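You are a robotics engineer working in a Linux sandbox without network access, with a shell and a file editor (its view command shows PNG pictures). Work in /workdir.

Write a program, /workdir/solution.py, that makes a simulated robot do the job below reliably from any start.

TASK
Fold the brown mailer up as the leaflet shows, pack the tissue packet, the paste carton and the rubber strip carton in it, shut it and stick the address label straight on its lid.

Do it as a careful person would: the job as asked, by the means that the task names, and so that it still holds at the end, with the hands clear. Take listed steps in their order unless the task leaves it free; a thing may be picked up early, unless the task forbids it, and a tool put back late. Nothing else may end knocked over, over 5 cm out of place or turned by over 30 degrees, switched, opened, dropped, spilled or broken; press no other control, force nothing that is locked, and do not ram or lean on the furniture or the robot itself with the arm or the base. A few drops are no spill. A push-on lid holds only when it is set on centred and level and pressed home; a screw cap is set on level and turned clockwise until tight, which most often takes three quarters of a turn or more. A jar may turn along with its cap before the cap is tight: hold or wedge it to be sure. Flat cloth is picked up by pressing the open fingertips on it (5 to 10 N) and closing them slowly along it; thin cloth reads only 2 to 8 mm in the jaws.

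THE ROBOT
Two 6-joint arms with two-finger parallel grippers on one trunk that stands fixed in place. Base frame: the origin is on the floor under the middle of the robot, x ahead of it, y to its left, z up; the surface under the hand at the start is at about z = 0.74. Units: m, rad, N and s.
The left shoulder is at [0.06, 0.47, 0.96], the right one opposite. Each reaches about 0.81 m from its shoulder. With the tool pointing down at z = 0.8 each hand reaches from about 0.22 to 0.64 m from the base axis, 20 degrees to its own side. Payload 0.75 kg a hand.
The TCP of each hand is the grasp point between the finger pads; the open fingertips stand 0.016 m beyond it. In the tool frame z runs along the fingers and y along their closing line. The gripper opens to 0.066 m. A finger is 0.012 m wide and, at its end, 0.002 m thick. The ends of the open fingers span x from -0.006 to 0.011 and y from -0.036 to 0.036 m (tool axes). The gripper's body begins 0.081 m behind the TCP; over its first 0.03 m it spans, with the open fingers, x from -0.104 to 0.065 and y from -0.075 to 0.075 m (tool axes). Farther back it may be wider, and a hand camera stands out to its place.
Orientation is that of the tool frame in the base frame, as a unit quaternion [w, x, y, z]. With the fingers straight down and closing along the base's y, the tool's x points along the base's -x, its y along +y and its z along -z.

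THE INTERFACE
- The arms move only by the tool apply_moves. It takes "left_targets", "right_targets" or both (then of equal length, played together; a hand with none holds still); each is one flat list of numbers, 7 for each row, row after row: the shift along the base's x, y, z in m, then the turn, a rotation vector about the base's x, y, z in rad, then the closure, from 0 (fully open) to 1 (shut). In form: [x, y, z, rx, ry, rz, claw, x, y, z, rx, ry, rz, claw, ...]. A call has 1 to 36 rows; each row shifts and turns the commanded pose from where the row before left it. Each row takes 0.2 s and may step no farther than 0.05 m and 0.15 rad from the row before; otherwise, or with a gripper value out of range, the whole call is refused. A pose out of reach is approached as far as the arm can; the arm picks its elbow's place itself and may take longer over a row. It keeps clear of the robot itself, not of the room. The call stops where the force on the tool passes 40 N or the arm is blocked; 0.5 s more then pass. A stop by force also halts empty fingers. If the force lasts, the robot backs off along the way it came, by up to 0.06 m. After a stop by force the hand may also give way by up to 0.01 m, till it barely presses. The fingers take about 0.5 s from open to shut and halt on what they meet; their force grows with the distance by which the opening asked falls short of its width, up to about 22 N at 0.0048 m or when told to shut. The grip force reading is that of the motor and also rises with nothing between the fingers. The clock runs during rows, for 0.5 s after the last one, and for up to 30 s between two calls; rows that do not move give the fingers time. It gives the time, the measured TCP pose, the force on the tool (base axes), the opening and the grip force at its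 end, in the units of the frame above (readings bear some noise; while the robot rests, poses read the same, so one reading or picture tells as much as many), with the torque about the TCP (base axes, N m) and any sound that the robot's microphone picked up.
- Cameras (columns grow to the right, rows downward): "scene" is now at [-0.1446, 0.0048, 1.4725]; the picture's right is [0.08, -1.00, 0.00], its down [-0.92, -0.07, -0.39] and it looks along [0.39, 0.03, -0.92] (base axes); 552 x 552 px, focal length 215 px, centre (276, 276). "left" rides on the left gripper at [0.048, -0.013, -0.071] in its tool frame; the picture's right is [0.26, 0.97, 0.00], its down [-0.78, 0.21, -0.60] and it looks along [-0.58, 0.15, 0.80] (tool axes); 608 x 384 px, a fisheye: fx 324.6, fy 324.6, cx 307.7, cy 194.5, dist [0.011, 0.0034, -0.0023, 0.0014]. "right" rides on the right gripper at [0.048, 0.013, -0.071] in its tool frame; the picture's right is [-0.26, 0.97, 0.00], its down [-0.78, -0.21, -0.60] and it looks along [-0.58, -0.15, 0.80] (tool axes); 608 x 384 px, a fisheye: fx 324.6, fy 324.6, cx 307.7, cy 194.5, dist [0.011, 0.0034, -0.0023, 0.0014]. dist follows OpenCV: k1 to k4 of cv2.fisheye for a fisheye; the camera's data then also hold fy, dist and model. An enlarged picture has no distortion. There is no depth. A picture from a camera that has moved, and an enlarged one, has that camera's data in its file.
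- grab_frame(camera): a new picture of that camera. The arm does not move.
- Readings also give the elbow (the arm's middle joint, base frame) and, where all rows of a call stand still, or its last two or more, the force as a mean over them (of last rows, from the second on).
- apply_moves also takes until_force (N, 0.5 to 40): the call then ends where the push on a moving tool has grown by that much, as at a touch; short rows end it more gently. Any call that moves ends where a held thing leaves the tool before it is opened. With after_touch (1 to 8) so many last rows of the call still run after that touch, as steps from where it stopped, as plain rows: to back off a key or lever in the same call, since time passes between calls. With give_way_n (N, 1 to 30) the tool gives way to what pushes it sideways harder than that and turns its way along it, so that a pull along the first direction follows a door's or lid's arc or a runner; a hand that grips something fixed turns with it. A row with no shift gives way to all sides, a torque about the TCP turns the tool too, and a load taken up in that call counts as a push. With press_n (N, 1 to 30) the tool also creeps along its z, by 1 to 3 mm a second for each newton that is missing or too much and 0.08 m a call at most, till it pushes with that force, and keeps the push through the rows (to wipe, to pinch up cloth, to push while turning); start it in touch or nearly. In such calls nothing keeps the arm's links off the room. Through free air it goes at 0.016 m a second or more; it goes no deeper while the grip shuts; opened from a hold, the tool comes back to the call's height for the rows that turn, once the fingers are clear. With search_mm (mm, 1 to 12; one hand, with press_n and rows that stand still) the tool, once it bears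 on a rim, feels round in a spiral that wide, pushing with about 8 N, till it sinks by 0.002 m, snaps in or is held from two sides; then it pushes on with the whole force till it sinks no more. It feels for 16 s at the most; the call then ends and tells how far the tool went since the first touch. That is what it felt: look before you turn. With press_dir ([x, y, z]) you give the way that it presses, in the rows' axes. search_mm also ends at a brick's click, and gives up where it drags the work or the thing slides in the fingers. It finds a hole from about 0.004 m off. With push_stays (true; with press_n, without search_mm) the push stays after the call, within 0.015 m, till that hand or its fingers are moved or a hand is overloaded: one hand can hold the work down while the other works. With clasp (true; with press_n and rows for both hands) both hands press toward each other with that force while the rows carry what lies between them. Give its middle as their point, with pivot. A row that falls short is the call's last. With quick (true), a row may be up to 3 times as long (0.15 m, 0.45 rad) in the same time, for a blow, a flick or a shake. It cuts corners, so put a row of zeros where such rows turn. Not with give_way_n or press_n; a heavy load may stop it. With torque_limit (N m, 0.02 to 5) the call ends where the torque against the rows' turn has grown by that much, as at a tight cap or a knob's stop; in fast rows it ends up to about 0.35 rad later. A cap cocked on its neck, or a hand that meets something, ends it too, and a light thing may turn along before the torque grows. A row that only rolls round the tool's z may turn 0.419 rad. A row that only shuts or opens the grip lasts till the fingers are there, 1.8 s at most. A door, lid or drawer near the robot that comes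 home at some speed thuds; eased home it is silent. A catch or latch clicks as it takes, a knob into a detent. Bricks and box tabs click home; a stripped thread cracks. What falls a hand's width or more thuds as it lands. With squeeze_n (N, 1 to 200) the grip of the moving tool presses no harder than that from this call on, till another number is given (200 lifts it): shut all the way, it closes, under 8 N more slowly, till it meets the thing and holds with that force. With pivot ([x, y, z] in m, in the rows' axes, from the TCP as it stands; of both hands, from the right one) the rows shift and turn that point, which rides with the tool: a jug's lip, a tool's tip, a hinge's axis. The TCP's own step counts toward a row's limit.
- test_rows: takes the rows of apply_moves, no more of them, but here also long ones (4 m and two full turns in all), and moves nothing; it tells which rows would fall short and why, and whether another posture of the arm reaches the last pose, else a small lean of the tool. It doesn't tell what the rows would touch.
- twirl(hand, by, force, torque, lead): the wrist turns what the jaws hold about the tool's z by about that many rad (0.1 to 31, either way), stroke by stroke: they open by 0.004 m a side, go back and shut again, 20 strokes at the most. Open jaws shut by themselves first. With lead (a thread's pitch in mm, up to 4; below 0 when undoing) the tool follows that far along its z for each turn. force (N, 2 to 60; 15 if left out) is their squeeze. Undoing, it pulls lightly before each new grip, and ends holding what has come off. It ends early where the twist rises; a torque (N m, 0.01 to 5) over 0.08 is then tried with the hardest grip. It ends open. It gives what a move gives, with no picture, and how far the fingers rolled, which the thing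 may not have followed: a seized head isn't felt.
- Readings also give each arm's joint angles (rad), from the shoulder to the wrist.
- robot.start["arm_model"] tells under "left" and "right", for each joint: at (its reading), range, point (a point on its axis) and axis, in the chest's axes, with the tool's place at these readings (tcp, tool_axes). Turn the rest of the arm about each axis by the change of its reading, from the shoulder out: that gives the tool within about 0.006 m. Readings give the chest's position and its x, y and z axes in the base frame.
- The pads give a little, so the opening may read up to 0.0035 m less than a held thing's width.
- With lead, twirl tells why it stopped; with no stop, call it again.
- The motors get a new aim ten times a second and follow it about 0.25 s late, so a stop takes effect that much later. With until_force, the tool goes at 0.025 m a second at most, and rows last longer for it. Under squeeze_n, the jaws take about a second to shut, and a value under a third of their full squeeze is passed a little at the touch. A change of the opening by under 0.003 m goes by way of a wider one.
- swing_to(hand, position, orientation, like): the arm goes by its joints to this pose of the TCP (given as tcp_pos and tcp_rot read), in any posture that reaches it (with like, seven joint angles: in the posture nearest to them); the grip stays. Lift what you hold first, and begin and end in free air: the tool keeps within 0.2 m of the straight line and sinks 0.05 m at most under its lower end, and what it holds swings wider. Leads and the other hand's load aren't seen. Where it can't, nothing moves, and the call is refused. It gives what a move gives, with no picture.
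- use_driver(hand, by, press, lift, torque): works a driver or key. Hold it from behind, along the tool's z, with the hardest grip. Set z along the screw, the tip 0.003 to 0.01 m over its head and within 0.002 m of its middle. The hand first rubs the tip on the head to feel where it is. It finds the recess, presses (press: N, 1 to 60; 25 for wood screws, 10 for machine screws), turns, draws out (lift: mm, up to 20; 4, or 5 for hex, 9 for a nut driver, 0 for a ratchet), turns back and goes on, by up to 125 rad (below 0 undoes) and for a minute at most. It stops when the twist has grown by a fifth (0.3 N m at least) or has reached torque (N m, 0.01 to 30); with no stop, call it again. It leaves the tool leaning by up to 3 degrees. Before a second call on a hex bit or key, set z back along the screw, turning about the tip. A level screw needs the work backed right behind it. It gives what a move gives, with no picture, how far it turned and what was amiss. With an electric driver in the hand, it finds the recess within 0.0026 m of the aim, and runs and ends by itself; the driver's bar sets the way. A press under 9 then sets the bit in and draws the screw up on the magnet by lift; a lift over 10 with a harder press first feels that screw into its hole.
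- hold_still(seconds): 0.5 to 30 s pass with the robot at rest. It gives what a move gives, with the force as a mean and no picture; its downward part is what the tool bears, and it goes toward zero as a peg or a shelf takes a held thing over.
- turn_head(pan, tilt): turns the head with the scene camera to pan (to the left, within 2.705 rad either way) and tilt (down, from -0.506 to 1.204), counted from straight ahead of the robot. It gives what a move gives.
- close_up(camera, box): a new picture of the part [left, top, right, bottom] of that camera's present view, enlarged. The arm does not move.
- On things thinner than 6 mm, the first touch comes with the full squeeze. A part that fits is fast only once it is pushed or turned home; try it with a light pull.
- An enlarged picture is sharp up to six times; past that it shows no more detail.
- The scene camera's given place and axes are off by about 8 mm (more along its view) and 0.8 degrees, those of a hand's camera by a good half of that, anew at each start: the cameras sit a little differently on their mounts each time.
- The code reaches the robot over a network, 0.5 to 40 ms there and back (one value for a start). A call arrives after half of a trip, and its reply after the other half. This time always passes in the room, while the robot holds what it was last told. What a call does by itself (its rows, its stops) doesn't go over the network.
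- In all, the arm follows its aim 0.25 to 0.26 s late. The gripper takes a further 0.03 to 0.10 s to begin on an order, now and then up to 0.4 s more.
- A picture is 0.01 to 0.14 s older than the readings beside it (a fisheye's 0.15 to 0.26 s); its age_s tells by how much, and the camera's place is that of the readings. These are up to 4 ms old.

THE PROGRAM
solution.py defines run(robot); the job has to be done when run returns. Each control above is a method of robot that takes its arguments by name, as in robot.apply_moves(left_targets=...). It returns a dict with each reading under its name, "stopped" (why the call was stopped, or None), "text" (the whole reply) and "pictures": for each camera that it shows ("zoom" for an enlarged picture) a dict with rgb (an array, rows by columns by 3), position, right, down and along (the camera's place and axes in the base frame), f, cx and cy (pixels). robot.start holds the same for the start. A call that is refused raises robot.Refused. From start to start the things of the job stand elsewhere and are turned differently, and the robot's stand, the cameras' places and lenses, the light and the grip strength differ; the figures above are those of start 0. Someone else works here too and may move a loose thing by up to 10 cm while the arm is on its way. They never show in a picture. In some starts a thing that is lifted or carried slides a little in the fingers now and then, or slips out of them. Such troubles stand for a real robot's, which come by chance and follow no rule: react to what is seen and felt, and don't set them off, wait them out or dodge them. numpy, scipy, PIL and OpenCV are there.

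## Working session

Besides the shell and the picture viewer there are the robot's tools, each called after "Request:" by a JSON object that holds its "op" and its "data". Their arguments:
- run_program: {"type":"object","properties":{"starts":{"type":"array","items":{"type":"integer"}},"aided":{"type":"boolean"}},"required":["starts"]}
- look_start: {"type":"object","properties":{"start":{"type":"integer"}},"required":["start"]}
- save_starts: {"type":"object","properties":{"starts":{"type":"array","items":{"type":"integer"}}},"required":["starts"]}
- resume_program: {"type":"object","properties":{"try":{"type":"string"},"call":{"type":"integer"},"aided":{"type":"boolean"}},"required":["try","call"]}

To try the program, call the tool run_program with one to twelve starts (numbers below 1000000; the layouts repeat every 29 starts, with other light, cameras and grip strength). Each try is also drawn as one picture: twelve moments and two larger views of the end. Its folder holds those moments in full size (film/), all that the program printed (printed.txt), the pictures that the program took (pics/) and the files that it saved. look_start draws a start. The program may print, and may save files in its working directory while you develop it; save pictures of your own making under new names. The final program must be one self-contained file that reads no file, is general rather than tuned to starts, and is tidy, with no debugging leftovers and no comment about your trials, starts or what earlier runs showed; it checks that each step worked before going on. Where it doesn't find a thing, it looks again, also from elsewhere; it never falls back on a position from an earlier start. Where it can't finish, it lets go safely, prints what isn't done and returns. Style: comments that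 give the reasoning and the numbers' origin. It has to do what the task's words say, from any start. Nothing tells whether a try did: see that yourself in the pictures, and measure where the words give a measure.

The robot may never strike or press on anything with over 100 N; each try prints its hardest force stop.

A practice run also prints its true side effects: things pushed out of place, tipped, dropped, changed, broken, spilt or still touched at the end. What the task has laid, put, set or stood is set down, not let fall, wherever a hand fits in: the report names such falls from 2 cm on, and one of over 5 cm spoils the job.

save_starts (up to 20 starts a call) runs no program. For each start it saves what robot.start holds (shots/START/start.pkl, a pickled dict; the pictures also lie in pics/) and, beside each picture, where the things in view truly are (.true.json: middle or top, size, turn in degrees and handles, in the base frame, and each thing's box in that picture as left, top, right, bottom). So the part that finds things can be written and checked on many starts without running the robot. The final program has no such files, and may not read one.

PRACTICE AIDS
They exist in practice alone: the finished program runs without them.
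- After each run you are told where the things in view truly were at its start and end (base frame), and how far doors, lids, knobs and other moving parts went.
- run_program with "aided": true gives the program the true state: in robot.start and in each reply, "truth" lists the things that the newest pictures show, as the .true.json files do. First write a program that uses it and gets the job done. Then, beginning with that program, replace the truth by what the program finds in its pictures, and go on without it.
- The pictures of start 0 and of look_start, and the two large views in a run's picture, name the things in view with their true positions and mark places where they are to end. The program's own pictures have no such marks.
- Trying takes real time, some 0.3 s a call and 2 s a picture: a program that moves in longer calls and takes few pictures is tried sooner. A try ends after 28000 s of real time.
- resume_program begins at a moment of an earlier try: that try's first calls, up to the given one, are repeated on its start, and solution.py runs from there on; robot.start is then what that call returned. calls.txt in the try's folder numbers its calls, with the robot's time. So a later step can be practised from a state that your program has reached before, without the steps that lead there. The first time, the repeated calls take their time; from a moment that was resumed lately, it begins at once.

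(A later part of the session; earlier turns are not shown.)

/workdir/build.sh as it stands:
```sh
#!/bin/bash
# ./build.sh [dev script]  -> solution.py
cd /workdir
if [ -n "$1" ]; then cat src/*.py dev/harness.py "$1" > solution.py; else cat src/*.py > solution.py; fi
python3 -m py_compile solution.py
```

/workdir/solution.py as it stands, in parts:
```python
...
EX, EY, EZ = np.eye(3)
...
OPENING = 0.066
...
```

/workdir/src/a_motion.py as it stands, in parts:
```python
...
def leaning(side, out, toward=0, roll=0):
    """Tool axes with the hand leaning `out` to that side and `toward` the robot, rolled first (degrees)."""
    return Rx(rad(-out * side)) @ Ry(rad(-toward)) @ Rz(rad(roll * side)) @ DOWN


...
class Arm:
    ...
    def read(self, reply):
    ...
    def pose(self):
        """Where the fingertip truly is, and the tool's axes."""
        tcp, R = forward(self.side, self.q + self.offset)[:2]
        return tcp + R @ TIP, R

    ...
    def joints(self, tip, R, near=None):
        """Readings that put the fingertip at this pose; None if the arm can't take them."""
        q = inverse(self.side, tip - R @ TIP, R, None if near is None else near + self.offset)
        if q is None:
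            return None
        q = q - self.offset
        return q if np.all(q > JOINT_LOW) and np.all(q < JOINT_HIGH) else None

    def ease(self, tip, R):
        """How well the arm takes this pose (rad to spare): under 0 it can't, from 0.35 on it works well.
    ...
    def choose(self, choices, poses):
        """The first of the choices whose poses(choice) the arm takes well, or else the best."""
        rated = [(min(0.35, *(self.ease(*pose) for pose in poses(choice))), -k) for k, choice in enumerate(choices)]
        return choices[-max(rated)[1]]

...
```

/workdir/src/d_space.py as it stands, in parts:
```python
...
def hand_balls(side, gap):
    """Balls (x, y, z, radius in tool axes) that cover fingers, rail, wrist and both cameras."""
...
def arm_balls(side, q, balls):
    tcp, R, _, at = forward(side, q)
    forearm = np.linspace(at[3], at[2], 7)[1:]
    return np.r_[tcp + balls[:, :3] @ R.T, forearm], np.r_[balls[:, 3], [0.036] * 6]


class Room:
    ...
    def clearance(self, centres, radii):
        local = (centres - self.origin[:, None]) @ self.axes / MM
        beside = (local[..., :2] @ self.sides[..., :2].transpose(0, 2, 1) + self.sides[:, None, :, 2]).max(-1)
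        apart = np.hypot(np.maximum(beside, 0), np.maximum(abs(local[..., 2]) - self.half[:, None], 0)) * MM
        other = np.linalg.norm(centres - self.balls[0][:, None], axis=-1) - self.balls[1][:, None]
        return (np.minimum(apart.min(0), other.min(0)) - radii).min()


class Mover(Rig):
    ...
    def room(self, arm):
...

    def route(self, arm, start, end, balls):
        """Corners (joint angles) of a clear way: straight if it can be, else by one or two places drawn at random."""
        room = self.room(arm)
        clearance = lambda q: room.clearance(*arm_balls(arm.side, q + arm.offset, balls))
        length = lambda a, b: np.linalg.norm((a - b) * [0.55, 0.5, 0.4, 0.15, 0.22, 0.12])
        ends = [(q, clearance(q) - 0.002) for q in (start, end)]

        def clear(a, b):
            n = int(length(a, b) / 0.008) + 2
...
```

```bash
cd /workdir && cat src/e_calib.py src/f_fold.py
```

```text
# ---------------------------------------------------------------- calibration

def nominal_mount(side):
    """The hand camera's given place and axes in the tool frame."""
    axes = [[0.2562 * side, 0.9666, 0], [-0.776, 0.2054 * side, -0.5964], [-0.5765, 0.1531 * side, 0.8027]]
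    return np.array([48.2, -12.75 * side, -71.4]) * MM, Rotation.from_matrix(np.array(axes).T).as_matrix()


def camera_pose(arm, q):
    tcp, R = forward(arm.side, q)[:2]
    return tcp + R @ arm.mount[0], R @ arm.mount[1]


class Cell(Mover):
    """The robot with its cameras and joints calibrated against the blank."""

    def __init__(self, robot):
        super().__init__(robot)
        self.head = None       # the scene camera's calibrated place and axes
        self.head_view = None

    def hand_view(self, arm, box=None):
        view = self.picture(arm.name)
        view.place, view.axes = camera_pose(arm, arm.q + arm.offset)
        return view

    def scene_view(self, points):
        """An enlarged picture from the head that takes in these points."""
        at = self.head_view.project(np.asarray(points))
        half = np.clip(np.ptp(at, axis=0).max() / 2 + 2, 46, 275)     # 46: sixfold, the sharpest
        middle = np.clip((at.min(0) + at.max(0)) / 2, half, self.head_view.size - half)
        view = self.picture("scene", [*(middle - half), *(middle + half)])
        if self.head is not None:
            view.place, view.axes = self.head
        return view

    def aside(self, *arms):
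        """Hands up and out to their own sides, where they hide nothing from the head."""
        paths = []
        for arm in arms or self.arms:
            path = Path(arm)
            path.by(EZ * max(0.0, 0.9 - arm.goal[2]))
            paths.append(path.to([0.27, 0.43 * arm.side, 0.97], Rx(rad(-15 * arm.side)) @ DOWN, speed=0.16))
        self.play(*paths, free=True)

    def find_blank(self):
        """The blank's place as the uncalibrated head camera has it."""
        self.take(self.robot.turn_head(pan=0.0, tilt=0.95))
        self.head_view = self.picture("scene")
        frame = Frame(0.33, 0)
        for reach_x, reach_y, step, margin in ((0.2, 0.25, 0.008, 8), (0.012, 0.012, 0.002, 3)):
            view = self.scene_view([frame(-110 - reach_x / MM, 220 + reach_y / MM, 0),
                                    frame(255 + reach_x / MM, -220 - reach_y / MM, 0),
                                    frame(-110 - reach_x / MM, -220 - reach_y / MM, 0)])
            shifts = np.array([[x, y, 0, 0, 0, 0] for x in np.arange(-reach_x, reach_x, step)
                               for y in np.arange(-reach_y, reach_y, step)])
            best = shifts[outline_match(view, frame, margin, shifts).argmax()]
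            frame = Frame(*(frame.origin - best[:3])[:2])
        place, axes = view.place, view.axes
        agree, _ = fit_camera(view, *outline_edges(frame), card_on_mat, (16, 10, 6, 3, 2),
                              [0.03, 0.03, 0.008, 0.015, 0.015, 0.2])
        if agree < 90:
            raise Failed("the flat mailer wasn't found")
        # Carry the fitted blank back into the frame of the camera's given pose.
        back = axes @ view.axes.T
        origin = place + back @ (frame.origin - view.place)
        self.blank = self.box = Frame(origin[0], origin[1], np.arctan2(back[1, 0], back[0, 0]))

    def calibrate_mount(self, arm):
        """Find the hand camera's place on the hand from the outline of its open fingers."""
        view = self.picture(arm.name)
        view.place, view.axes = nominal_mount(arm.side)
        agree, _ = fit_camera(view, *finger_edges(arm.width), dark_on_light, (45, 35, 25, 15, 8, 4, 3),
                              [0.015] * 3 + [0.012] * 3)
        if agree >= 55:
            arm.mount = view.place, view.axes
        return agree >= 55

    def sight_blank(self, arm, first):
        """Joint readings, the hand camera's pose as the blank's outline gives it, and its certainty."""
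        view = self.hand_view(arm)
        if first:
            # The wrist's roll may be read 6 degrees off: search before fitting.
            tcp, R = forward(arm.side, arm.q + arm.offset)[:2]
            nudges = np.array([[*(tcp + turn(R[:, 2] * a) @ (view.place - tcp) - view.place + [x, y, 0]), *(R[:, 2] * a)]
                               for a in np.arange(-0.16, 0.17, 0.04) for x in np.arange(-0.035, 0.036, 0.007)
                               for y in np.arange(-0.035, 0.036, 0.007)])
            view.shift(nudges[outline_match(view, self.blank, 6, nudges).argmax()])
        agree, information = fit_camera(view, *outline_edges(self.blank), card_on_mat, (24, 16, 10, 6, 3, 3),
                                        [0.03] * 3 + [0.1] * 3)
        return (arm.q.copy(), view.place, view.axes, information) if agree >= 70 else None

    def solve_offsets(self, sights):
        """Joint offsets of both arms and the blank's true place that best explain the sights."""
        blank, terms = self.blank, []
        for k, arm in enumerate(self.arms):
            for q, place, axes, information in sights[arm.name]:
                # The picture's own doubt (0.4 px), and some 1.5 to 3 mrad of play in each joint.
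                _, _, ax, at = forward(arm.side, q)
                J = np.r_[np.cross(ax, place - at).T, ax.T] * [0.001, 0.001, 0.001, 0.003, 0.003, 0.003]
                doubt = 0.16 * np.linalg.inv(information + np.eye(6)) + J @ J.T
                terms.append((k, arm, q, place, axes, np.linalg.cholesky(np.linalg.inv(doubt)).T))

        def misfit(x):
            out = []
            for k, arm, q, place, axes, weight in terms:
                p, R = camera_pose(arm, q + x[6 * k:6 * k + 6])
                seen = blank.origin + [x[12], x[13], 0] + Rz(x[14]) @ (place - blank.origin)
                out.append(weight @ np.r_[seen - p, rotvec(Rz(x[14]) @ axes @ R.T)])
            return np.concatenate(out)

        x, r, _ = robust_fit(misfit, [0.01, 0.02, 0.02, 0.04, 0.04, 0.08] * 2 + [0.015, 0.015, 0.02], 3)
        return x, r

    def calibrate(self):
        """Look at the blank from working postures, and learn the arms' and cameras' errors from it."""
        self.aside()
        self.find_blank()
        sights = {arm.name: [] for arm in self.arms}
        # Tip (x, y, z in mm, y to the hand's own side), lean outward, lean forward, roll (degrees).
        postures = [(10, 130, 130, 25, 0, 0), (30, 115, 80, 30, 10, 30), (20, 110, 70, 45, 0, -30),
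                    (10, 120, 60, 30, -20, 70), (40, 110, 60, 35, 15, -75), (110, 110, 70, 35, -20, 0),
                    (-10, 125, 60, 15, 10, 10), (80, 120, 80, 50, -10, 45)]
        for x, y, z, out, ahead, roll in postures:
            paths = []
            for arm in self.arms:
                tip = self.blank(x, y * arm.side, z)
                tip, axes = arm.choose([(tip + EX * further, leaning(arm.side, out + more, -ahead, roll))
                                        for further in (0, 0.03, 0.06) for more in (0, 10, -10, 20)], lambda pose: [pose])
                if arm.ease(tip, axes) > 0.2:
                    paths.append(self.travel(arm, tip, axes, OPENING))
            self.play(*paths, free=True)
            for arm in self.arms:
                if arm.mount is None and not self.calibrate_mount(arm):
                    continue
                sight = self.sight_blank(arm, first=not sights[arm.name])
                if sight:
                    sights[arm.name].append(sight)
            if any(sights.values()):
                found, misfit = self.solve_offsets(sights)
                for k, arm in enumerate(self.arms):
                    arm.offset = found[6 * k:6 * k + 6]
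                    arm.let_be()
        if min(len(s) for s in sights.values()) < 4:
            raise Failed("the hand cameras couldn't be calibrated on the mailer")
        self.sights, self.misfit = sights, misfit
        self.blank = self.box = Frame(*(self.blank.origin[:2] + found[12:14]), self.blank.yaw + found[14])
        self.park()
        self.calibrate_head()

    def calibrate_head(self):
        view = self.scene_view(self.blank([[-110, 220, 0], [-110, -220, 0], [255, 0, 0]]))
        shifts = np.array([[x, y, 0, 0, 0, 0] for x in np.arange(-0.04, 0.04, 0.003) for y in np.arange(-0.04, 0.04, 0.003)])
        view.shift(shifts[outline_match(view, self.blank, 4, shifts).argmax()])
        agree, _ = fit_camera(view, *outline_edges(self.blank), card_on_mat, (16, 10, 6, 3, 2), [0.04] * 3 + [0.06] * 3)
        if agree < 90:
            raise Failed("the head camera couldn't be calibrated on the mailer")
        self.head = self.head_view.place, self.head_view.axes = view.place, view.axes


# ---------------------------------------------------------------- folding

HOLD = 11      # N on the card; with the joints' friction, 18 N would read as 40 N and stop the robot


class Folder(Cell):

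    def hold(self, arm, *choices, gap=0):
        """Press the fingertips on the card, at the first (x, y, axes) that suits the arm."""
        B = self.box
        x, y, axes = arm.choose(choices, lambda c: [(B(c[0], c[1], 5), B.axes @ c[2])])
        axes, low = B.axes @ axes, CARD + corner_drop(axes)
        self.go(self.travel(arm, B(x, y, low + 10) - axes[:, 2] * 0.035, axes, gap).to(B(x, y, low + 5)))
        self.play(Path(arm).to(B(x, y, low - 0.5), speed=0.02).to(push=-EZ * HOLD))

    def let_go(self, arm, back=0.04):
        self.play(Path(arm).to(push=0).by(-arm.goal_axes[:, 2] * back, speed=0.06), free=True)

    def catch_edge(self, arm, edge, out, axes, gap, force):
        """Set one fingertip on the mat beyond a flat panel's edge and press its pad against that edge.

        It must meet the edge while it still bears on the mat, or it rides over the thin card.
        """
        B = self.box
        inward, outer = -B.axes @ out, finger(axes, gap, B.axes @ out)
        start = B(edge + out * 6 + EZ * corner_drop(axes)) - outer
        self.go(self.travel(arm, start + EZ * 0.03, axes, gap).to(start + EZ * 0.006))
        self.play(Path(arm).to(start - EZ * MM, speed=0.015).to(push=-EZ * 3))
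        start[2] = arm.pose()[0][2]
        self.play(Path(arm).to(start + inward * 0.008, push=inward * 3 - EZ * 3.5, speed=0.012))
        for _ in range(4):
            was = (arm.pose()[0] - start) @ inward
            self.play(Path(arm).to(start + inward * was, push=inward * force - EZ * 3.5, steps=3))
            if (arm.pose()[0] - start) @ inward < was + 0.7 * MM:
                break
        return arm.pose()[0] + outer, outer

    def crease_flat_panel(self, arm, panel, edge, out, axes, top, follow, force=5.5, gap=0.034):
        """Bend a flat panel up by its edge to `top` degrees, so that a finger fits under it afterward.

        Only friction (0.65) lifts the edge, and only while the pad is within 30 degrees of square
        to it, so the hand turns by `follow` of the panel's angle. False if the edge slipped off.
        """
        B, edge, out = self.box, np.r_[edge, 0], unit([*out, 0])
        met, outer = self.catch_edge(arm, edge, out, B.axes @ axes, gap, force)
        self.play(Path(arm).to(met - outer, push=B.axes @ out * -force - EZ * 0.5, steps=4))
        given, held = 0, True
        for angles in np.array_split(np.linspace(0, top, int(top / 2.5) + 1), [1, 4, 8, 13]):
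            path = Path(arm)
            for angle in angles:
                R, t = folded(panel, {panel: angle})
                spin, inward = B.axes @ turn(rotvec(R) * follow) @ B.axes.T, -B.axes @ R @ out
                path.to(met + B.axes @ (R @ edge + t - edge) * MM - spin @ outer + inward * given, spin @ B.axes @ axes,
                        push=B.axes @ R @ EZ * min(angle / 15, 1) * force * 0.3 + inward * force, steps=1)
            self.play(path)
            # What the card and the arms give is taken up, to keep the push; a jump means a slip.
            gave = -arm.error() @ inward
            given += gave
            held = gave < force * 0.6 * MM
            if not held:
                break
        self.angles[panel] = max(0, angle - 20)
        self.play(Path(arm).wait(8 * held).by(-inward * 0.012, push=0, speed=0.04))
        return held

    def wedge_under(self, arm, start, end, axes, gap, force=2):
        """Slide the lower fingertip along the mat, under a raised flap and on under the panel that bears it."""
        B, axes = self.box, self.box.axes @ axes
        lower, way = finger(axes, gap, -EZ), unit(B(*end, 0) - B(*start, 0))
        self.go(self.travel(arm, B(*start, 35) - lower - way * 0.01, axes, gap).to(B(*start, 7) - lower))
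        self.play(Path(arm).to(B(*start, 0) - lower, speed=0.015).to(push=-EZ * 3))
        z = B.local(arm.pose()[0] + lower)[2]
        self.play(Path(arm).to(B(*end, z) - lower, push=way * force * 2 - EZ * 2, speed=0.02))

    def raise_back(self):
        """Get a finger under the lid by way of its wing, and lift lid and back wall like a page."""
        B, hand, holder, gap = self.box, self.right, self.left, 0.06
        self.hold(holder, (140, 45, side_on(1, 58, 52)), (140, 55, side_on(1, 70, 60)), (140, 55, side_on(1, 20, 42)))
        out, toward = hand.choose([(10, 30), (12, 36), (10, 20), (15, 40)],
                                  lambda c: [(B(158, -106, z), leaning(-1, c[0] - turned, c[1])) for z, turned in ((4, 0), (25, 20))])
        self.crease_flat_panel(hand, "right wing", (158, -130.7), (0, -1), leaning(-1, out, toward), 36, 0.55)
        self.let_go(holder, 0.02)
        self.hold(holder, (-10, 58, side_on(1, 0, 38)), (18, 68, side_on(1, -2, 38)))
        ahead = hand.choose([Rz(rad(-a)) for a in (0, 8, 16)], lambda R: [(B(140, -50, 20), R @ leaning(-1, 47))])
        self.wedge_under(hand, (150, -137), (140, -70), ahead @ leaning(-1, 47), gap)

        def fork(angle, y=-70):
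            # The hand rolls with the lid, which keeps the lower finger's pad flat on it.
            R, t = folded("back", {"back": angle})
            axes = B.axes @ ahead @ leaning(-1, np.interp(angle, [0, 20, 70], [47, 48, 60])) @ Rz(rad(-angle))
            return B(R @ [140, y, 0] + t) + axes[:, 1] * gap / 2, axes, gap, B.axes @ R @ EZ * min(2.5, angle / 8)

        # The crease springs back by a third; the lid can't go farther before it meets the holding hand.
        top = np.interp(B.local(holder.goal)[0], [-10, 18], [94, 84])
        self.arc(hand, fork, 5, top, top - 52)
        self.angles["back"] = top - 44
        self.play(Path(hand).to(*fork(top - 52, -150)[:2]), free=True)
        self.let_go(holder)

    def arc(self, arm, pose, start, top, end, stay=5):
        """Fold along pose(angle) up to `top`, stay while the crease sets, and ease back to `end`."""
        path = Path(arm)
        for angle in np.linspace(start, top, int(abs(top - start) / 2.5) + 2):
            path.to(*pose(angle), steps=1)
        self.play(path)
        self.take(self.robot.hold_still(seconds=stay))
        path = Path(arm)
        for angle in np.linspace(top, end, int(abs(top - end) / 6) + 2)[1:]:
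            path.to(*pose(angle)[:3], push=0, steps=1)
        self.play(path)

    def push_forward(self, x):
        """Slide the blank ahead by the foot of the raised back wall.

        The second fingertip keeps the floor down, as the lid's weight all but tips the blank backward.
        """
        B, hand, gap = self.box, self.left if self.box.origin[1] > -0.02 else self.right, 0.04
        lean = hand.choose([15, 25, 35], lambda a: [([x + 0.03, B.origin[1], MAT_Z], side_on(hand.side, 0, 90 - a))])
        toward = rad(np.interp(self.angles["back"], [40, 54], [0, 15]))      # keeps the rail off the lid
        axes = Ry(-toward) @ side_on(hand.side, 0, 90 - lean)
        rise = gap / MM * np.sin(toward)
        start = B(17, 0, CARD + corner_drop(axes) + rise / 2)
        self.go(self.travel(hand, start + EZ * 0.025, axes, gap).to(start + EZ * 0.004), within=0.002)
        self.play(Path(hand).to(start, speed=0.02).to(push=-EZ * 2))
        ahead = (26 + rise * 0.8) * MM
        self.play(Path(hand).to([x + ahead, start[1], hand.pose()[0][2]], push=EX * 2.5 - EZ * 2, speed=0.04))
        self.box = Frame(x, B.origin[1])
        self.play(Path(hand).by([-0.008, 0, 0.03], push=0), free=True)

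    def under_front(self, angle, y, out):
        """The right hand's pose and push with one finger under the front wall, leaning `out` degrees aside."""
        B, gap = self.box, np.interp(angle, [90, 140], [OPENING, 0.025])
        axes = B.axes @ Ry(rad(-np.interp(angle, [60, 146], [24, 33]))) @ Rx(rad(out)) @ Rz(rad(90)) @ DOWN
        R, t = folded("front", {"front": angle})
        # At first the pad bears the wall's edge 10 mm from its tip; later the tip bears on the wall.
        tip = B(R @ [-93.6, y, -2] + t) if angle > 60 else B(R @ [-104.6, y, 0] + t + [5, 0, -9])
        way = B.axes @ (R @ EZ + EX * np.interp(angle, [20, 70], [0.8, 0]))
        return tip - finger(axes, gap, -EX), axes, gap, way * np.clip((angle - self.angles["front"]) / 5, 0, 3.5 + angle / 100)

    def raise_front(self):
        """Rock the blank back by its lid, slip a fingertip under the front edge, and lift the wall."""
        B, hand, holder, y = self.box, self.right, self.left, -45
        self.angles["front"] = 0
        axes = self.under_front(0, y, 3)[1]
        outer, low = finger(axes, OPENING, -EX), corner_drop(axes)
        self.go(self.travel(hand, B(-110, y, low + 25) - outer, axes, OPENING).to(B(-110, y, low + 1.5) - outer))

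        def wing(angle):
            return B(on_panel("back", {"back": self.angles["back"] + angle}, [150, 105, CARD + 4]))

        over = holder.choose([side_on(1, a, 45) for a in (40, 25, 10)], lambda R: [(wing(12), R), (wing(-11), R)])
        self.go(self.travel(holder, wing(12), over, 0).to(wing(4)), within=0.002)
        self.play(Path(holder).to(wing(-11), speed=0.025))
        self.play(Path(hand).to(B(-97.5, y, low + 1.5) - outer, speed=0.03))
        self.play(Path(holder).to(wing(12), speed=0.03), free=True)
        self.hold(holder, (5, 55, side_on(1, -3, 40)))
        self.arc(hand, lambda angle: self.under_front(angle, y, 3), 12, 82, 35, stay=2)
        self.angles["front"] = 40
        self.play(Path(hand).by(-axes[:, 2] * 0.04), free=True)
        self.let_go(holder)

    def overfold_walls(self):
        """Bend both long walls far enough past upright for them to stand by themselves."""
        B, hand, holder, rest = self.box, self.right, self.left, self.angles["back"]
        # The walls sweep the whole floor, so the holding hand stands on the side wall, open against turning.
        self.hold(holder, (0, 144, side_on(1, 0, 42)), gap=OPENING)

        def peg(angle, back=0.0):
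            # It bears on the tuck, beyond the wing; while the lid leans back, the hand turns away from the leaflet.
            axes = B.axes @ side_on(-1, *(np.interp(angle, [50, 90, 146], v) for v in ((25, 0, 0), (18, 18, 30))))
            R, t = folded("lid", {"back": angle, "lid": np.clip((angle - rest) / 3, 0, 16)})      # its crease gives too
            tip = B(R @ [212, np.interp(angle, [50, 90], [-52, -35]), -8] + t)
            return tip - axes[:, 2] * back, axes, 0, B.axes @ R @ EZ * np.clip((angle - rest) / 15, 0, 1.8)

        self.go(self.travel(hand, *peg(rest - 9, 0.05)[:3]).to(peg(rest - 9)[0]), within=0.004)
        self.arc(hand, peg, rest - 9, 146, 70, stay=10)
        self.angles["back"] = 90
        self.play(Path(hand).to(peg(70, 0.08)[0]), free=True)
        y, out = hand.choose([(10, 3), (10, 14), (0, 25), (-15, 25), (-15, 3)],
                             lambda c: [self.under_front(f, *c)[:2] for f in (30, 90, 151)])
        rest = self.angles["front"]
        start, axes = self.under_front(rest - 5, y, out)[:2]
        self.go(self.travel(hand, start - axes[:, 2] * 0.025 - EX * 0.004, axes, OPENING).to(start), within=0.002)
        self.arc(hand, lambda angle: self.under_front(angle, y, out), rest - 5, 151, 80, stay=10)
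        self.angles["front"] = 90
        self.play(Path(hand).by(-axes[:, 2] * 0.04), free=True)
        self.let_go(holder)
```

```bash
cd /workdir && cat src/b_vision.py dev/harness.py dev/e6.py dev/dry.py dev/chk.py dev/geo.py; cat /tmp/p5.py /tmp/p6.py
```

```text
# ---------------------------------------------------------------- pictures

class View:
    """A picture with its camera's place and axes (columns: right, down, along)."""

    def __init__(self, data):
        self.rgb = np.asarray(data["rgb"])
        self.place = np.array(data["position"], float)
        self.axes = Rotation.from_matrix(np.array([data["right"], data["down"], data["along"]]).T).as_matrix()
        self.f = np.array([data["f"], data.get("fy", data["f"])])
        self.centre = np.array([data["cx"], data["cy"]]) - 0.5
        self.dist = data.get("dist")
        self.size = np.array(self.rgb.shape[1::-1])
        self.smooth = cv2.GaussianBlur(self.rgb.astype(np.float32), (0, 0), 0.7)

    def project(self, points, nudge=None):
        """Pixels of points; `nudge` shifts and turns the camera first."""
        place, axes = self.place, self.axes
        if nudge is not None:
            place, axes = place + nudge[:3], turn(nudge[3:6]) @ axes
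        P = (points - place) @ axes
        if self.dist is None:
            scale = 1 / np.maximum(P[..., 2], 1e-3)
        else:
            r = np.maximum(np.hypot(P[..., 0], P[..., 1]), 1e-9)
            angle = np.arctan2(r, P[..., 2])
            scale = angle * np.polyval([*self.dist[::-1], 1], angle**2) / r
        return P[..., :2] * scale[..., None] * self.f + self.centre

    def shift(self, nudge):
        self.place, self.axes = self.place + nudge[:3], turn(nudge[3:6]) @ self.axes

    def holds(self, pixels):
        return np.all((pixels > 1) & (pixels < self.size - 2), axis=-1)

    def colours(self, pixels):
        at = [pixels[..., 1], pixels[..., 0]]
        return np.stack([map_coordinates(self.smooth[..., c], at, order=1, mode="nearest") for c in range(3)], -1)

    def find_edges(self, points, along, inner, reach, strength):
        """Seek each model edge point up to `reach` pixels across its edge.

        `inner` holds points on the thing's side of the edge. strength(far in, in, out, far out)
        rates a place by the colours beside it. Gives: found, pixel, outward normal.
        """
        at = self.project(points)
        tangent = self.project(points + along * 1e-4) - at
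        normal = tangent[:, ::-1] * [1, -1] / np.maximum(np.linalg.norm(tangent, axis=1), 1e-9)[:, None]
        normal *= np.sign(np.sum((at - self.project(inner)) * normal, axis=1))[:, None]
        s = np.arange(-reach - 2.5, reach + 2.6, 0.5)
        line = at[:, None] + normal[:, None] * s[:, None]
        c = self.colours(line)
        score = strength(c[:, :-10], c[:, 4:-6], c[:, 6:-4], c[:, 10:]) * self.holds(line[:, 5:-5])
        k = np.clip(score.argmax(1), 1, score.shape[1] - 2)
        a, b, d = (score[np.arange(len(k)), k + j] for j in (-1, 0, 1))
        peak = s[5:-5][k] + 0.5 * np.clip(0.5 * (a - d) / np.minimum(a - 2 * b + d, -1e-6), -1, 1)
        return b > 6, at + normal * peak[:, None], normal


def redness(c):
    """About 0.12 on card and on the wooden table, -0.15 on the green mat, under any of the lights."""
    return (c[..., 0] - c[..., 1]) / (c[..., 0] + c[..., 1] + 30)


def card_on_mat(far_in, inside, outside, far_out):
    return (inside[..., 0] - outside[..., 0]) * (redness(far_in) > 0.04) * (redness(far_out) < -0.04)


def dark_on_light(far_in, inside, outside, far_out):
    return (outside.max(-1) - inside.max(-1)) * (far_in.max(-1) < 0.6 * far_out.max(-1)) * (far_out.max(-1) > 90)


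def robust_fit(residuals, spread, scale, start=None, pull=None):
    """Gauss-Newton with outliers damped beyond `scale` and a prior of this spread about `pull`.

    Gives the unknowns, the residuals, and the information matrix of the data alone.
    """
    spread = np.asarray(spread, float)
    x = np.zeros(len(spread)) if start is None else np.array(start, float)
    pull = np.zeros(len(spread)) if pull is None else pull
    for _ in range(4):
        r = residuals(x)
        J = np.column_stack([(residuals(x + d) - r) / 1e-6 for d in np.eye(len(x)) * 1e-6])
        JW = J.T / (1 + (r / scale) ** 2)
        x = x - np.linalg.solve(JW @ J + np.diag(spread**-2), JW @ r + (x - pull) / spread**2)
    return x, residuals(x), JW @ J


def fit_camera(view, points, along, inner, strength, reaches, spread):
    """Move the view's camera until the model's edges lie on the picture's.

    Gives the number of edge points that agree within a pixel, and the information matrix.
    """
    moved = np.zeros(6)
    for reach in reaches:
        found, at, normal = view.find_edges(points, along, inner, reach, strength)
        if found.sum() < 12:
            return 0, None
        across = lambda x: np.sum((view.project(points[found], x) - at[found]) * normal[found], axis=1)
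        x, r, information = robust_fit(across, spread, max(0.7, reach / 4), pull=-moved)
        view.shift(x)
        moved += x
    return int(np.sum(abs(r) < 1)), information


# ---------------------------------------------------------------- the flat blank

MAT_Z = 0.749
CARD = 2.6     # mm
# Left half of the blank's outline in mm from the floor panel's middle, measured in rectified
# pictures, in pieces that run with the card on their right. The last two are the slot's sides.
OUTLINE = [
    [(-102.9, 90), (-102, 108), (-87.3, 133.1), (-54.2, 133.1)],
    [(-48.8, 128), (-48.8, 151)],
    [(-44.8, 153), (-41.8, 213.7), (-10, 213.7)],
    [(10, 213.7), (41.8, 213.7), (44.8, 153)],
    [(48.8, 151), (48.8, 128)],
    [(54.2, 133.1), (87.3, 133.1), (102, 108), (102.9, 90)],
    [(110, 92), (115.5, 103), (122, 110.9), (131, 119.3), (147.2, 130.7), (173.2, 130.7), (190.3, 82)],
    [(197, 77.4), (226, 77.4)],
    [(-11, 84.3), (11, 84.3)],
    [(11, 88.9), (-11, 88.9)]]


class Frame:
    """A frame that lies on the mat; its own coordinates are in mm, z up from the mat."""

    def __init__(self, x, y, yaw=0.0):
        self.origin, self.yaw, self.axes = np.array([x, y, MAT_Z]), yaw, Rz(yaw)

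    def __call__(self, *xyz):
        local = np.asarray(xyz[0] if len(xyz) == 1 else xyz, float)
        return self.origin + local @ self.axes.T * MM

    def local(self, points):
        return (points - self.origin) @ self.axes / MM


def outline_edges(frame):
    """Points every 3 mm on the flat blank's upper edge, their tangents, and points just inside."""
    rows = []
    for piece in OUTLINE:
        for a, b in zip(np.array(piece), np.array(piece[1:])):
            length, t = np.linalg.norm(b - a), unit(b - a)
            for s in np.linspace(2.5, length - 2.5, max(1, int((length - 4) / 3))):
                p = a + t * s
                rows.append([[*p, CARD], [*(p + t), CARD], [p[0] + t[1], p[1] - t[0], CARD]])
    rows = frame(np.concatenate([rows, np.array(rows) * [1, -1, 1]]))
    return rows[:, 0], (rows[:, 1] - rows[:, 0]) / MM, rows[:, 2]


def outline_match(view, frame, margin, nudges):
    """For each nudge of the camera, how much card lies inside the outline and mat outside it."""
    points, _, inner = (v[::3] for v in outline_edges(frame))
    red = redness(view.smooth)
    kind = (red > 0.04) * 1.0 - (red < -0.04)
    scores = []
    for nudge in nudges:
        total = 0
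        for sign in (1, -1):
            at = view.project(points + (inner - points) * margin * sign, nudge)
            at = at[view.holds(at)].round().astype(int)
            total += sign * kind[at[:, 1], at[:, 0]].sum()
        scores.append(total)
    return np.array(scores)


def finger_edges(gap):
    """Points on the outlines of both fingers as their camera sees them, in tool axes.

    The tip's corners and the edges' slopes were triangulated from pictures at several openings.
    """
    rows = []
    for s in (1, -1):
        y = gap / 2
        for start, way, lengths in (((8.4 * MM, y, 16 * MM), (-1, 0, 0), np.linspace(1.5, 8.3, 8)),
                                    ((-1.4 * MM, y, 16 * MM), (-0.356, 0.098, -1), np.linspace(2, 35, 16)),
                                    ((8.4 * MM, y + 2 * MM, 16 * MM), (0.203, 0.429, -1), np.linspace(2, 30, 16))):
            for length in lengths * MM:
                rows.append(np.array([start + np.array(way) * length, unit(way), (2 * MM, y + 4 * MM, -5 * MM)]) * [1, s, 1])
    return tuple(np.array(rows).transpose(1, 0, 2))
"""Dev only: call counting, checkpoints for resume_program, truth printing."""
import pickle, glob, os, time
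from PIL import Image
np.set_printoptions(precision=1, suppress=True, linewidth=200)
class Counted:
    def __init__(s, robot, n=0):
        s._r=robot; s.n=n; s.start=robot.start; s.Refused=robot.Refused; s.truth={}; s.t=0; s.strict=True; s.note(robot.start)
    def note(s,r):
        for t in r.get('truth',[]) or []: s.truth[t['name']]=dict(t,n=s.n)
        s.t=r.get('t',s.t)
    def __getattr__(s,k):
        f=getattr(s._r,k)
        def g(**kw):
            r=f(**kw); s.n+=1; s.note(r)
            if r.get('stopped'):
                print('   STOP call',s.n,r['stopped'][:110])
                if s.strict: raise SystemExit
            if k=='apply_moves' and ('short' in r['text'] or 'reach' in r['text']): print('   TEXT',s.n,[l for l in r['text'].split('\n') if 'short' in l or 'reach' in l][0][:200]); s.strict and exit()
            return r
        return g
def ckpt(c,name):
    c.take(c.robot.hold_still(seconds=0.5))
    rb=c.robot; c.robot=None
    pickle.dump((rb.n,{k:(v if not isinstance(v,(Arm,tuple)) or k=='head' else None) for k,v in c.__dict__.items() if k not in('left','right','arms')},c.left.__dict__,c.right.__dict__),open(f'ck_{name}.pkl','wb')) if False else None
    import io
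    class P(pickle.Pickler):
        def reducer_override(s,o):
            if isinstance(o,type) and globals().get(o.__name__) is o and o.__module__==Arm.__module__: return eval,("__import__('builtins')._G[%r]"%o.__name__,)
            return NotImplemented
    with open(f'ck_{name}.pkl','wb') as f: P(f).dump((rb.n,c))
    c.robot=rb; print(f'CKPT {name} call {rb.n} t={rb.t}')
def restore(robot,run,name,cls=None):
    import builtins; builtins._G=globals()
    n,c=pickle.load(open(glob.glob(f'/workdir/runs/{run}*/ck_{name}.pkl')[0],'rb'))
    if cls: c.__class__=cls
    if not hasattr(c,'angles'): c.angles={}
    c.robot=Counted(robot,n); c.take(robot.start)
    for a in c.arms:
        if not hasattr(a,'push'): a.push=np.zeros(3); a.loaded_q=a.goal_q.copy()
    return c
SHORT={'front wall':'F','back wall':'B','lid':'Lid','tuck flap':'Tk','left front ear':'lfe','right front ear':'rfe','left back ear':'lbe','right back ear':'rbe','left outer wall':'lo','left wall top':'lt','left inner wall':'li','right outer wall':'ro','right wall top':'rt','right inner wall':'ri','left lid wing':'lw','right lid wing':'rw'}
def state(c):
    T=c.robot.truth; out=[]
    for k,v in SHORT.items():
        t=T.get('brown mailer '+k)
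        if t and t['n']>=c.robot.n-1 and abs(t['now'])>0.5: out.append(f"{v}={t['now']:.0f}")
    m=T.get('brown mailer')
    if m: out.append('box%s yaw%.0f tilt%s'%(c.blank.local(np.array(m['centre'])).round(1),m['yaw']+90,m['tilt']))
    return ' '.join(out)
def show(c,tag,hands=(),save=True):
    v=c.scene_view(c.box([[-110,160,0],[-110,-160,0],[130,0,150]])); k=len(glob.glob('s_*.png'))
    Image.fromarray(v.rgb).save(f's_{k:02d}_{tag}.png')
    print(tag,'|',state(c),'|',' '.join('%s tip%s err%s w%.1f'%(a.name[0],c.box.local(a.pose()[0]),a.error()/MM,a.width/MM) for a in c.arms if a.goal[2]<0.96))
    for a in hands: Image.fromarray(c.picture(a.name).rgb).save(f's_{k:02d}_{tag}_{a.name[0]}.png')
    return v
def sync_truth(c):
    c.picture('scene'); m=c.robot.truth['brown mailer']; c.box=Frame(*(np.array(m['centre'][:2])+c.truth_off),rad(m['yaw']+90))
def lean(a,out,ahead=0,roll=0):
    return Rx(rad(-out*a.side))@Ry(rad(ahead))@Rz(rad(roll*a.side))@DOWN
def ang(c,k):
    t=c.robot.truth.get('brown mailer '+{v:n for n,v in SHORT.items()}[k])
    return t['now'] if t and t['n']>=c.robot.n-1 else np.nan
def Fest(a): return a.felt()
def zoom(c,a,p,tag,half=32):
    v=View(c.robot.grab_frame(camera=a.name)['pictures'][a.name]) if not hasattr(c,'_hv') else c._hv
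    c._hv=v; v.place,v.axes=camera_pose(a,a.q+a.offset); at=np.clip(v.project(np.asarray(p)),half,v.size-half)
    z=c.picture(a.name,[*(at-half),*(at+half)]); Image.fromarray(z.rgb).save(f"s_{len(glob.glob('s_*.png')):02d}_{tag}.png")
def tsync(c):
    c.picture('scene'); m=c.robot.truth['brown mailer']
    if not hasattr(c,'truth_off'): c.truth_off=np.array([0.003,-0.005])
    c.box=Frame(*(np.array(m['centre'][:2])+c.truth_off),rad(m['yaw']+90)); return c.box

LONG={'front':'F','back':'B','lid':'Lid','tuck':'Tk',**{f'{n} {k}':n[0]+v for n in('left','right') for k,v in(('front ear','fe'),('back ear','be'),('outer','o'),('top','t'),('inner','i'),('wing','w'))}}
class Dev(globals().get('Packer') or Folder):
    leaflet=None
    def look(c,*arms,tag='look'):
        c.park(*arms); c.picture('scene'); m=c.robot.truth['brown mailer']
        if not hasattr(c,'truth_off'): c.truth_off=c.blank.origin[:2]-np.array(getattr(c,'truth0',[0.341,-0.026]))
        c.box=Frame(*(np.array(m['centre'][:2])+c.truth_off),rad(m['yaw']+90))
        if not hasattr(c,'angles'): c.angles={}
        for k,v in LONG.items():
            t=c.robot.truth.get('brown mailer '+{v:n for n,v in SHORT.items()}[v])
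            if t: c.angles[k]=t['now']
        print(tag,' '.join('%s=%.0f'%(LONG[k],v) for k,v in c.angles.items() if abs(v)>0.6),state(c).split('box')[-1])
        if m['tilt']>5: raise SystemExit
    def play(c,*p,**k):
        r=Folder.play(c,*p,**k)
        if getattr(c,"talk",0)>bool(k.get("free")) or max(np.linalg.norm(q.arm.error()) for q in p)>0.012: print('    ',' '.join('%s %s F%s'%(q.arm.name[0],c.box.local(q.arm.pose()[0]),q.arm.felt()) for q in p),state(c))
        return r
    def route(c,arm,*k):
        cl=c.room(arm).clearance(*arm_balls(arm.side,k[1]+arm.offset,k[2]))
        if cl<-0.001: print('    END CLEARANCE',arm.name,round(cl,3))
        t0=time.process_time(); w=Folder.route(c,arm,*k)
        if len(w)>2 and getattr(c,'talk',0): print('    route',arm.name,len(w),'%.1fs'%(time.process_time()-t0))
        return w
def begin(robot):
    c=Dev(Counted(robot)); c.calibrate()
    if 'brown mailer' in c.robot.truth: pass
    c.truth0=c.robot.truth['brown mailer']['centre'][:2]
    if c.truth0[0]<0.26: c.leaflet=Frame(*c.blank(360,0,0)[:2])
    elif c.truth0[0]<0.29: c.leaflet=Frame(*c.blank(295,0,0)[:2])
    print('blank',c.blank.origin/MM,c.truth0); return c
def run(robot):
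    c=begin(robot); ckpt(c,'cal'); c.talk=1
    c.raise_back(); c.look(tag='back1'); ckpt(c,'back1')
    if c.box.origin[0]<0.38: c.push_forward(0.386); c.look(tag='pushed')
    ckpt(c,'pushed')
    c.raise_front(); c.look(tag='front'); ckpt(c,'front')
    c.overfold_walls(); c.look(tag='walls'); show(c,'walls'); ckpt(c,'walls')
"""Dev only: kinematic dry run of the steps over layouts; reports reach, keep-out and clearance of fixed things / other hand."""
exec(open('/workdir/dev/chk.py').read())
import inspect, collections
LAYS={0:(244,14),7:(282,-14),17:(289,-71),18:(298,25),1:(341,-78),10:(340,85),13:(341,-26),2:(398,-25),14:(391,-117),23:(395,35),27:(389,76)}
class NoRobot:
    def __getattr__(s,k): return lambda **kw:None
def fake_arm(name):
    a=Arm.__new__(Arm); a.name=name; a.side=1 if name=='left' else -1; a.offset=np.zeros(6); a.gap=a.width=0.066
    a.q=inverse(a.side,np.array([0.27,0.43*a.side,0.97])-(Rx(rad(-15*a.side))@DOWN)@TIP,Rx(rad(-15*a.side))@DOWN); a.let_be(); a.mount=nominal_mount(a.side); return a
TOP=globals().get('Job') or globals().get('Packer') or Folder
class Dry(TOP):
    def __init__(c,lay,x=None,yaw=0):
        c.robot=NoRobot(); c.left,c.right=c.arms=fake_arm('left'),fake_arm('right'); c.angles={}; c.lay=lay; c.stopped=None
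        X,Y=LAYS[lay]; c.blank=Frame(X*MM,Y*MM); c.box=Frame(max(X,x or 0)*MM,Y*MM,rad(yaw)); c.bad={}; c.rows=0
        c.fixed={k:v for k,v in room(X).items() if k!='mat'}
        c.foot={0:360,7:295,17:300}.get(lay,275); c.leaflet=Frame((X+c.foot)*MM,Y*MM)
        c.fixed['leaf']=_pts(np.array([[x+0.25*z,y,z] for x in(c.foot,c.foot+60) for y in(-330,330) for z in(-9,300)],float),999)
    def take(c,r): pass
    def settle(c,*a,**k): return True
    def look(c,*arms,**k): c.park(*arms)
    def note(c,key,val,txt=''):
        f=[x for x in inspect.stack(0) if x.function not in('note','play','go','arc','hold','let_go','<module>','park','dry','<lambda>','look')]
        key=(f[0].function+':%d'%f[0].lineno if f else '?',key)
        if key not in c.bad or val<c.bad[key][0]: c.bad[key]=(val,txt)
    def play(c,*paths,free=False,**o):
        n=max(len(p) for p in paths); c.rows+=n+5.5*(1+n//34)
        for p in paths: p.wait(n-len(p))
        for k in range(n):
            for p in paths:
                a=p.arm; tip,ax,gap,push=p[k]; q=a.joints(tip,ax,a.q)
                if q is None: c.note(a.name[0]+' REACH',-1,str(c.box.local(tip))); continue
                a.q=q; a.gap=a.width=gap; a.let_be(); a.push=push
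                e=a.ease(tip,ax)
                if e<0.27: c.note(a.name[0]+' ease',round(e,2),'q'+str(q)+' x%.0f'%(min([1]+[b[0] for b in tip+(BULK-TIP)@ax.T if b[2]<0.9])/MM))
            if k%3==0 or k==n-1:
                H=[hand_at(a.side,c.blank.local(a.goal),a.goal_axes,round(a.gap/MM/6)*6) for a in c.arms]
                for p in paths:
                    h=H[p.arm is c.right]
                    for s in (near(h,c.fixed,6),near(h,H[p.arm is c.left],8),near({m:v for m,v in h.items() if m[0]!='f'},{'mat':MATB},6)):
                        if s: w=s.split()[0]; c.note(p.arm.name[0]+' '+w.split(':')[0],int(w.split(':')[1]))
        return True
MATB=_pts(_box((-400,400),(-600,600),(-50,0)),999)
def dry(steps,lays=LAYS,**kw):
    for lay in lays:
        c=Dry(lay,**kw)
        try: steps(c)
        except Failed as e: print(lay,'FAILED',e)
        print(lay,'%.0fs'%(c.rows*0.2),'; '.join('%s %s=%s %s'%(*k,*v) for k,v in c.bad.items()))
import sys,glob
exec(''.join(open(f).read() for f in sorted(glob.glob('/workdir/src/*.py')))+open('/workdir/dev/harness.py').read()+open('/workdir/dev/geo.py').read())
class A_: 
    def __init__(s,side): s.side=side
aL,aR=A_(1),A_(-1)
def reach(side,tip,ax,bx,by):
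    q=inverse(side,np.array([bx,by,749])*MM+np.asarray(tip)*MM-ax@TIP,ax)
    return None if q is None else q.round(2)
LAY=[(244,14),(282,-14),(289,-71),(298,25),(341,-78),(340,85),(398,-25),(391,-117),(395,35),(389,76)]
LAY2=[(max(x,365),y) for x,y in LAY[1:2]+LAY[4:]]
def table(name,side,tip,ax,lay=LAY):
    o=[]
    for bx,by in lay:
        q=reach(side,tip,ax,bx,by); o.append('   --------  ' if q is None else '%4.1f/%4.1f/%4.1f'%(q[3],q[4],q[5])+('!' if q[2]<0.45 else ' '))
    print('%-14s'%name,''.join(o))
"""Dev only: clearance checker. Everything in the box frame, mm."""
from scipy.spatial import ConvexHull
def _box(x,y,z): return np.array([[a,b,c] for a in x for b in y for c in z],float)
def hand_parts(side,gap):
    P={}
    sec=[(16,-1.6,8.4,0,2),(-30,-18,17.7,4.5,21),(-38,-21,19.5,5.3,23.6),(-47,-27,26,6.2,25.5),(-55,-27,26,7,26),(-75,-20,17,7,26)]
    for s in(1,-1): P['f+' if s>0 else 'f-']=np.array([[x,s*(y+gap/2),z] for z,x0,x1,y0,y1 in sec for x in(x0,x1) for y in(y0,y1)])
    P['rail']=_box((-20,17),(-75,75),(-74,-97)); P['plate']=_box((-36,29),(-60,60),(-94,-97))
    P['motor']=_box((-38,10),(-21,21),(-86,-132)); P['wrist']=_box((-22,22),(-33,33),(-132,-225))
    P['d405']=np.array([[x,y,z] for x,z in((-105,-96),(-115,-118),(-73,-137),(-62,-115),(-38,-115),(-38,-133)) for y in(-21,21)],float)
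    P['eye']=np.array([[x,y-13*side,z] for x,z in((54,-72),(63,-83),(52,-94),(17,-90),(17,-84),(42,-81)) for y in(-11,11)],float)
    return P
def _pts(V,step=5):
    H=ConvexHull(V); out=[V]
    for t in H.simplices:
        for i,j in((0,1),(1,2),(2,0)):
            a,b=V[t[i]],V[t[j]]; out.append(np.linspace(a,b,int(np.linalg.norm(b-a)/step)+2))
    return np.concatenate(out),H.equations
_HC={}
def hand_at(side,tip,R,gap):
    k=(side,round(gap))
    if k not in _HC: _HC[k]={n:_pts(V) for n,V in hand_parts(side,k[1]).items()}
    o=np.asarray(tip)-R@(TIP/MM); out={}
    for n,(p,E) in _HC[k].items():
        N=E[:,:3]@R.T; out[n]=(p@R.T+o,np.c_[N,E[:,3]-N@o])
    return out
def _panels():
    P={'floor':(None,None,[(-47.5,-93),(47.5,-93),(47.5,93),(-47.5,93)]),
       'F':('floor',((-47.5,0),(0,1)),[(-47.5,-90),(-47.5,90),(-104.6,90),(-104.6,-90)]),
       'B':('floor',((47.5,0),(0,-1)),[(47.5,-90),(47.5,90),(105.6,90),(105.6,-90)]),
       'Lid':('B',((105.6,0),(0,-1)),[(105.6,-82),(105.6,82),(197,82),(197,-82)]),
       'Tk':('Lid',((197,0),(0,-1)),[(197,-77.4),(197,77.4),(228,77.4),(243,70),(250,55),(250,-55),(243,-70),(228,-77.4)])}
    for n,s in(('l',1),('r',-1)):
        m=lambda pts,k=1:[(x*k,y*s) for x,y in pts]; h=lambda y:((0,y*s),(s,0))
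        ear=[(50.5,90),(54.2,133.1),(87.3,133.1),(102,108),(102.9,90)]
        P[n+'fe']=('F',h(90),m(ear,-1)); P[n+'be']=('B',h(90),m(ear))
        P[n+'w']=('Lid',h(82),m([(108,82),(110,92),(115.5,103),(122,110.9),(131,119.3),(147.2,130.7),(173.2,130.7),(190.3,82)]))
        P[n+'o']=('floor',h(93),m([(-48.8,93),(48.8,93),(48.8,151),(-48.8,151)]))
        P[n+'t']=(n+'o',h(151),m([(-47,151),(47,151),(47,158),(-47,158)]))
        P[n+'i']=(n+'t',h(158),m([(-44.8,158),(44.8,158),(41.8,213.7),(-41.8,213.7)]))
    return P
PAN=_panels()
def panel_pose(n,A):
    par,h,_=PAN[n]
    if par is None: return np.eye(3),np.zeros(3)
    R0,t0=panel_pose(par,A); p=np.r_[h[0],1.3]; Rh=turn(np.r_[h[1],0]*rad(A.get(n,0)))
    return R0@Rh,t0+R0@(p-Rh@p)
_PC={n:_pts(np.array([[x,y,z] for x,y in v[2] for z in(0,2.6)]),3) for n,v in PAN.items()}
def box_at(A):
    out={}
    for n,(p,E) in _PC.items():
        R,t=panel_pose(n,A); N=E[:,:3]@R.T; out[n]=(p@R.T+t,np.c_[N,E[:,3]-N@t])
    return out
def room(bx=340,shift=(0,0)):
    s=np.r_[shift,0]
    return {'mat':_pts(_box((-400,400),(-600,600),(-50,0)),999),'feeder':_pts(_box((82,180),(-368,-272),(0,78))-s),'label':_pts(_box((49,95),(-358,-282),(73,76))-s),
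            'platform':_pts(_box((-500,177-bx),(-600,600),(40,145)),10)}
def gap_between(a,b):
    return min((a[0]@b[1][:,:3].T+b[1][:,3]).max(1).min(),(b[0]@a[1][:,:3].T+a[1][:,3]).max(1).min())
def near(A,B,lim=6,skip=()):
    out=[]
    for n,a in A.items():
        for m,b in B.items():
            if (n,m) in skip or np.any(a[0].min(0)-b[0].max(0)>lim) or np.any(b[0].min(0)-a[0].max(0)>lim): continue
            d=gap_between(a,b)
            if d<lim: out.append((round(d),n,m))
    return ' '.join('%s/%s:%d'%(n,m,d) for d,n,m in sorted(out))
exec(open('/workdir/dev/dry.py').read())
def steps(c):
    c.raise_back(); print(c.angles["back"],end=" "); c.look()
    if c.box.origin[0]<0.38: c.push_forward(0.386); c.look()
    c.raise_front(); c.overfold_walls(); c.look()
dry(steps)
exec(open('/workdir/dev/dry.py').read())
def steps(c):
    c.aside=c.find_blank=c.calibrate_head=lambda:None; n=[]
    c.sight_blank=lambda arm,first:n.append(arm.name[0]+('+' if arm.ease(arm.goal,arm.goal_axes)>0.2 else '-'))
    try: c.calibrate()
    except Failed as e: print(''.join(n),end=' ')
dry(steps)
```

```bash
cd /workdir && python3 - <<'E'
import re
s=open('src/e_calib.py').read()
s=s.replace("""                tip, axes = arm.choose([(tip + EX * further, leaning(arm.side, out + more, -ahead, roll))
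                                        for further in (0, 0.03, 0.06) for more in (0, 10, -10, 20)], lambda pose: [pose])
                if arm.ease(tip, axes) > 0.2:
""","""                poses = [(tip + [further, 0, higher], leaning(arm.side, out + more, -ahead, roll))
                         for higher in (0, 0.04) for further in (0, 0.03, 0.06) for more in (0, 10, -10, 20)]
                poses = [pose for pose in poses if self.leeway(arm, *pose, OPENING) > 0.012]
                tip, axes = arm.choose(poses, lambda pose: [pose]) if poses else (tip, None)
                if poses and arm.ease(tip, axes) > 0.2:
""")
open('src/e_calib.py','w').write(s)
s=open('src/d_space.py').read()
s=s.replace("""    def route(self, arm, start""","""    def leeway(self, arm, tip, axes, gap):
        \"\"\"How far the arm stays from everything in this pose.\"\"\"
        q = arm.joints(tip, axes)
        return -1 if q is None else self.room(arm).clearance(*arm_balls(arm.side, q + arm.offset, hand_balls(arm.side, gap)))

    def route(self, arm, start""")
open('src/d_space.py','w').write(s)
E
timeout 900 python3 /tmp/p6.py; timeout 900 python3 /tmp/p5.py
```

```text
l+r+l+r+l+r+l+r+l+r+l+r+l+r+l+r+ 0 30s 
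l+r+l+r+l+r+l+r+l+r+l+r+l+r+l+r+ 7 30s 
l+r+l+r+l+r+l+r+l+r+l+r+l+r+l+r+ 17 31s 
l+r+l+r+l+r+l+r+l+r+l+r+l+r+l+r+ 18 31s 
l+r+l+r+l+r+l+r+l+r+l+r+l+r+l+r+ 1 31s 
l+r+l+r+l+r+l+r+l+r+l+r+l+r+l+r+ 10 30s 
l+r+l+r+l+r+l+r+l+r+l+r+l+r+l+r+ 13 33s 
l+r+l+r+l+r+l+r+l+r+l+r+l+r+l+r+ 2 32s 
l+r+l+r+l+r+l+r+l+r+l+r+l+r+l+r+ 14 31s 
l+r+l+r+l+r+l+r+l+r+l+r+l+r+l+r+ 23 29s 
l+r+l+r+l+r+l+r+l+r+l+r+l+r+l+r+ 27 29s 
40.000000000000014 0 203s crease_flat_panel:955 r rail/rail=7 ; crease_flat_panel:963 r rail/rail=7 
50.0 7 201s crease_flat_panel:955 r rail/rail=7 ; crease_flat_panel:963 r rail/rail=7 
50.0 17 193s 
50.0 18 199s crease_flat_panel:955 r rail/rail=7 ; crease_flat_panel:963 r rail/rail=7 ; overfold_walls:1083 r ease=0.15 q[ 1.2  0.9  0.4 -0.4  1.5 -0.4] x1000
50.0 1 192s 
49.999999999999986 10 196s overfold_walls:1083 r ease=0.2 q[ 1.2  0.9  0.5 -0.3  1.3 -0.4] x1000
49.999999999999986 13 196s crease_flat_panel:955 r rail/rail=7 ; crease_flat_panel:963 r rail/rail=7 
50.0 2 175s 
50.0 14 176s 
49.999999999999986 23 182s 
49.999999999999986 27 183s 
```

```bash
cd /workdir && cat src/*.py | sed -n '1078,1086p'; ./build.sh dev/e6.py && echo built
```

```text
        self.play(Path(hand).to(peg(70, 0.08)[0]), free=True)
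        y, out = hand.choose([(10, 3), (10, 14), (0, 25), (-15, 25), (-15, 3)],
                             lambda c: [self.under_front(f, *c)[:2] for f in (30, 90, 151)])
        rest = self.angles["front"]
        start, axes = self.under_front(rest - 5, y, out)[:2]
        self.go(self.travel(hand, start - axes[:, 2] * 0.025 - EX * 0.004, axes, OPENING).to(start), within=0.002)
        self.arc(hand, lambda angle: self.under_front(angle, y, out), rest - 5, 151, 80, stay=10)
        self.angles["front"] = 90
        self.play(Path(hand).by(-axes[:, 2] * 0.04), free=True)
built
```

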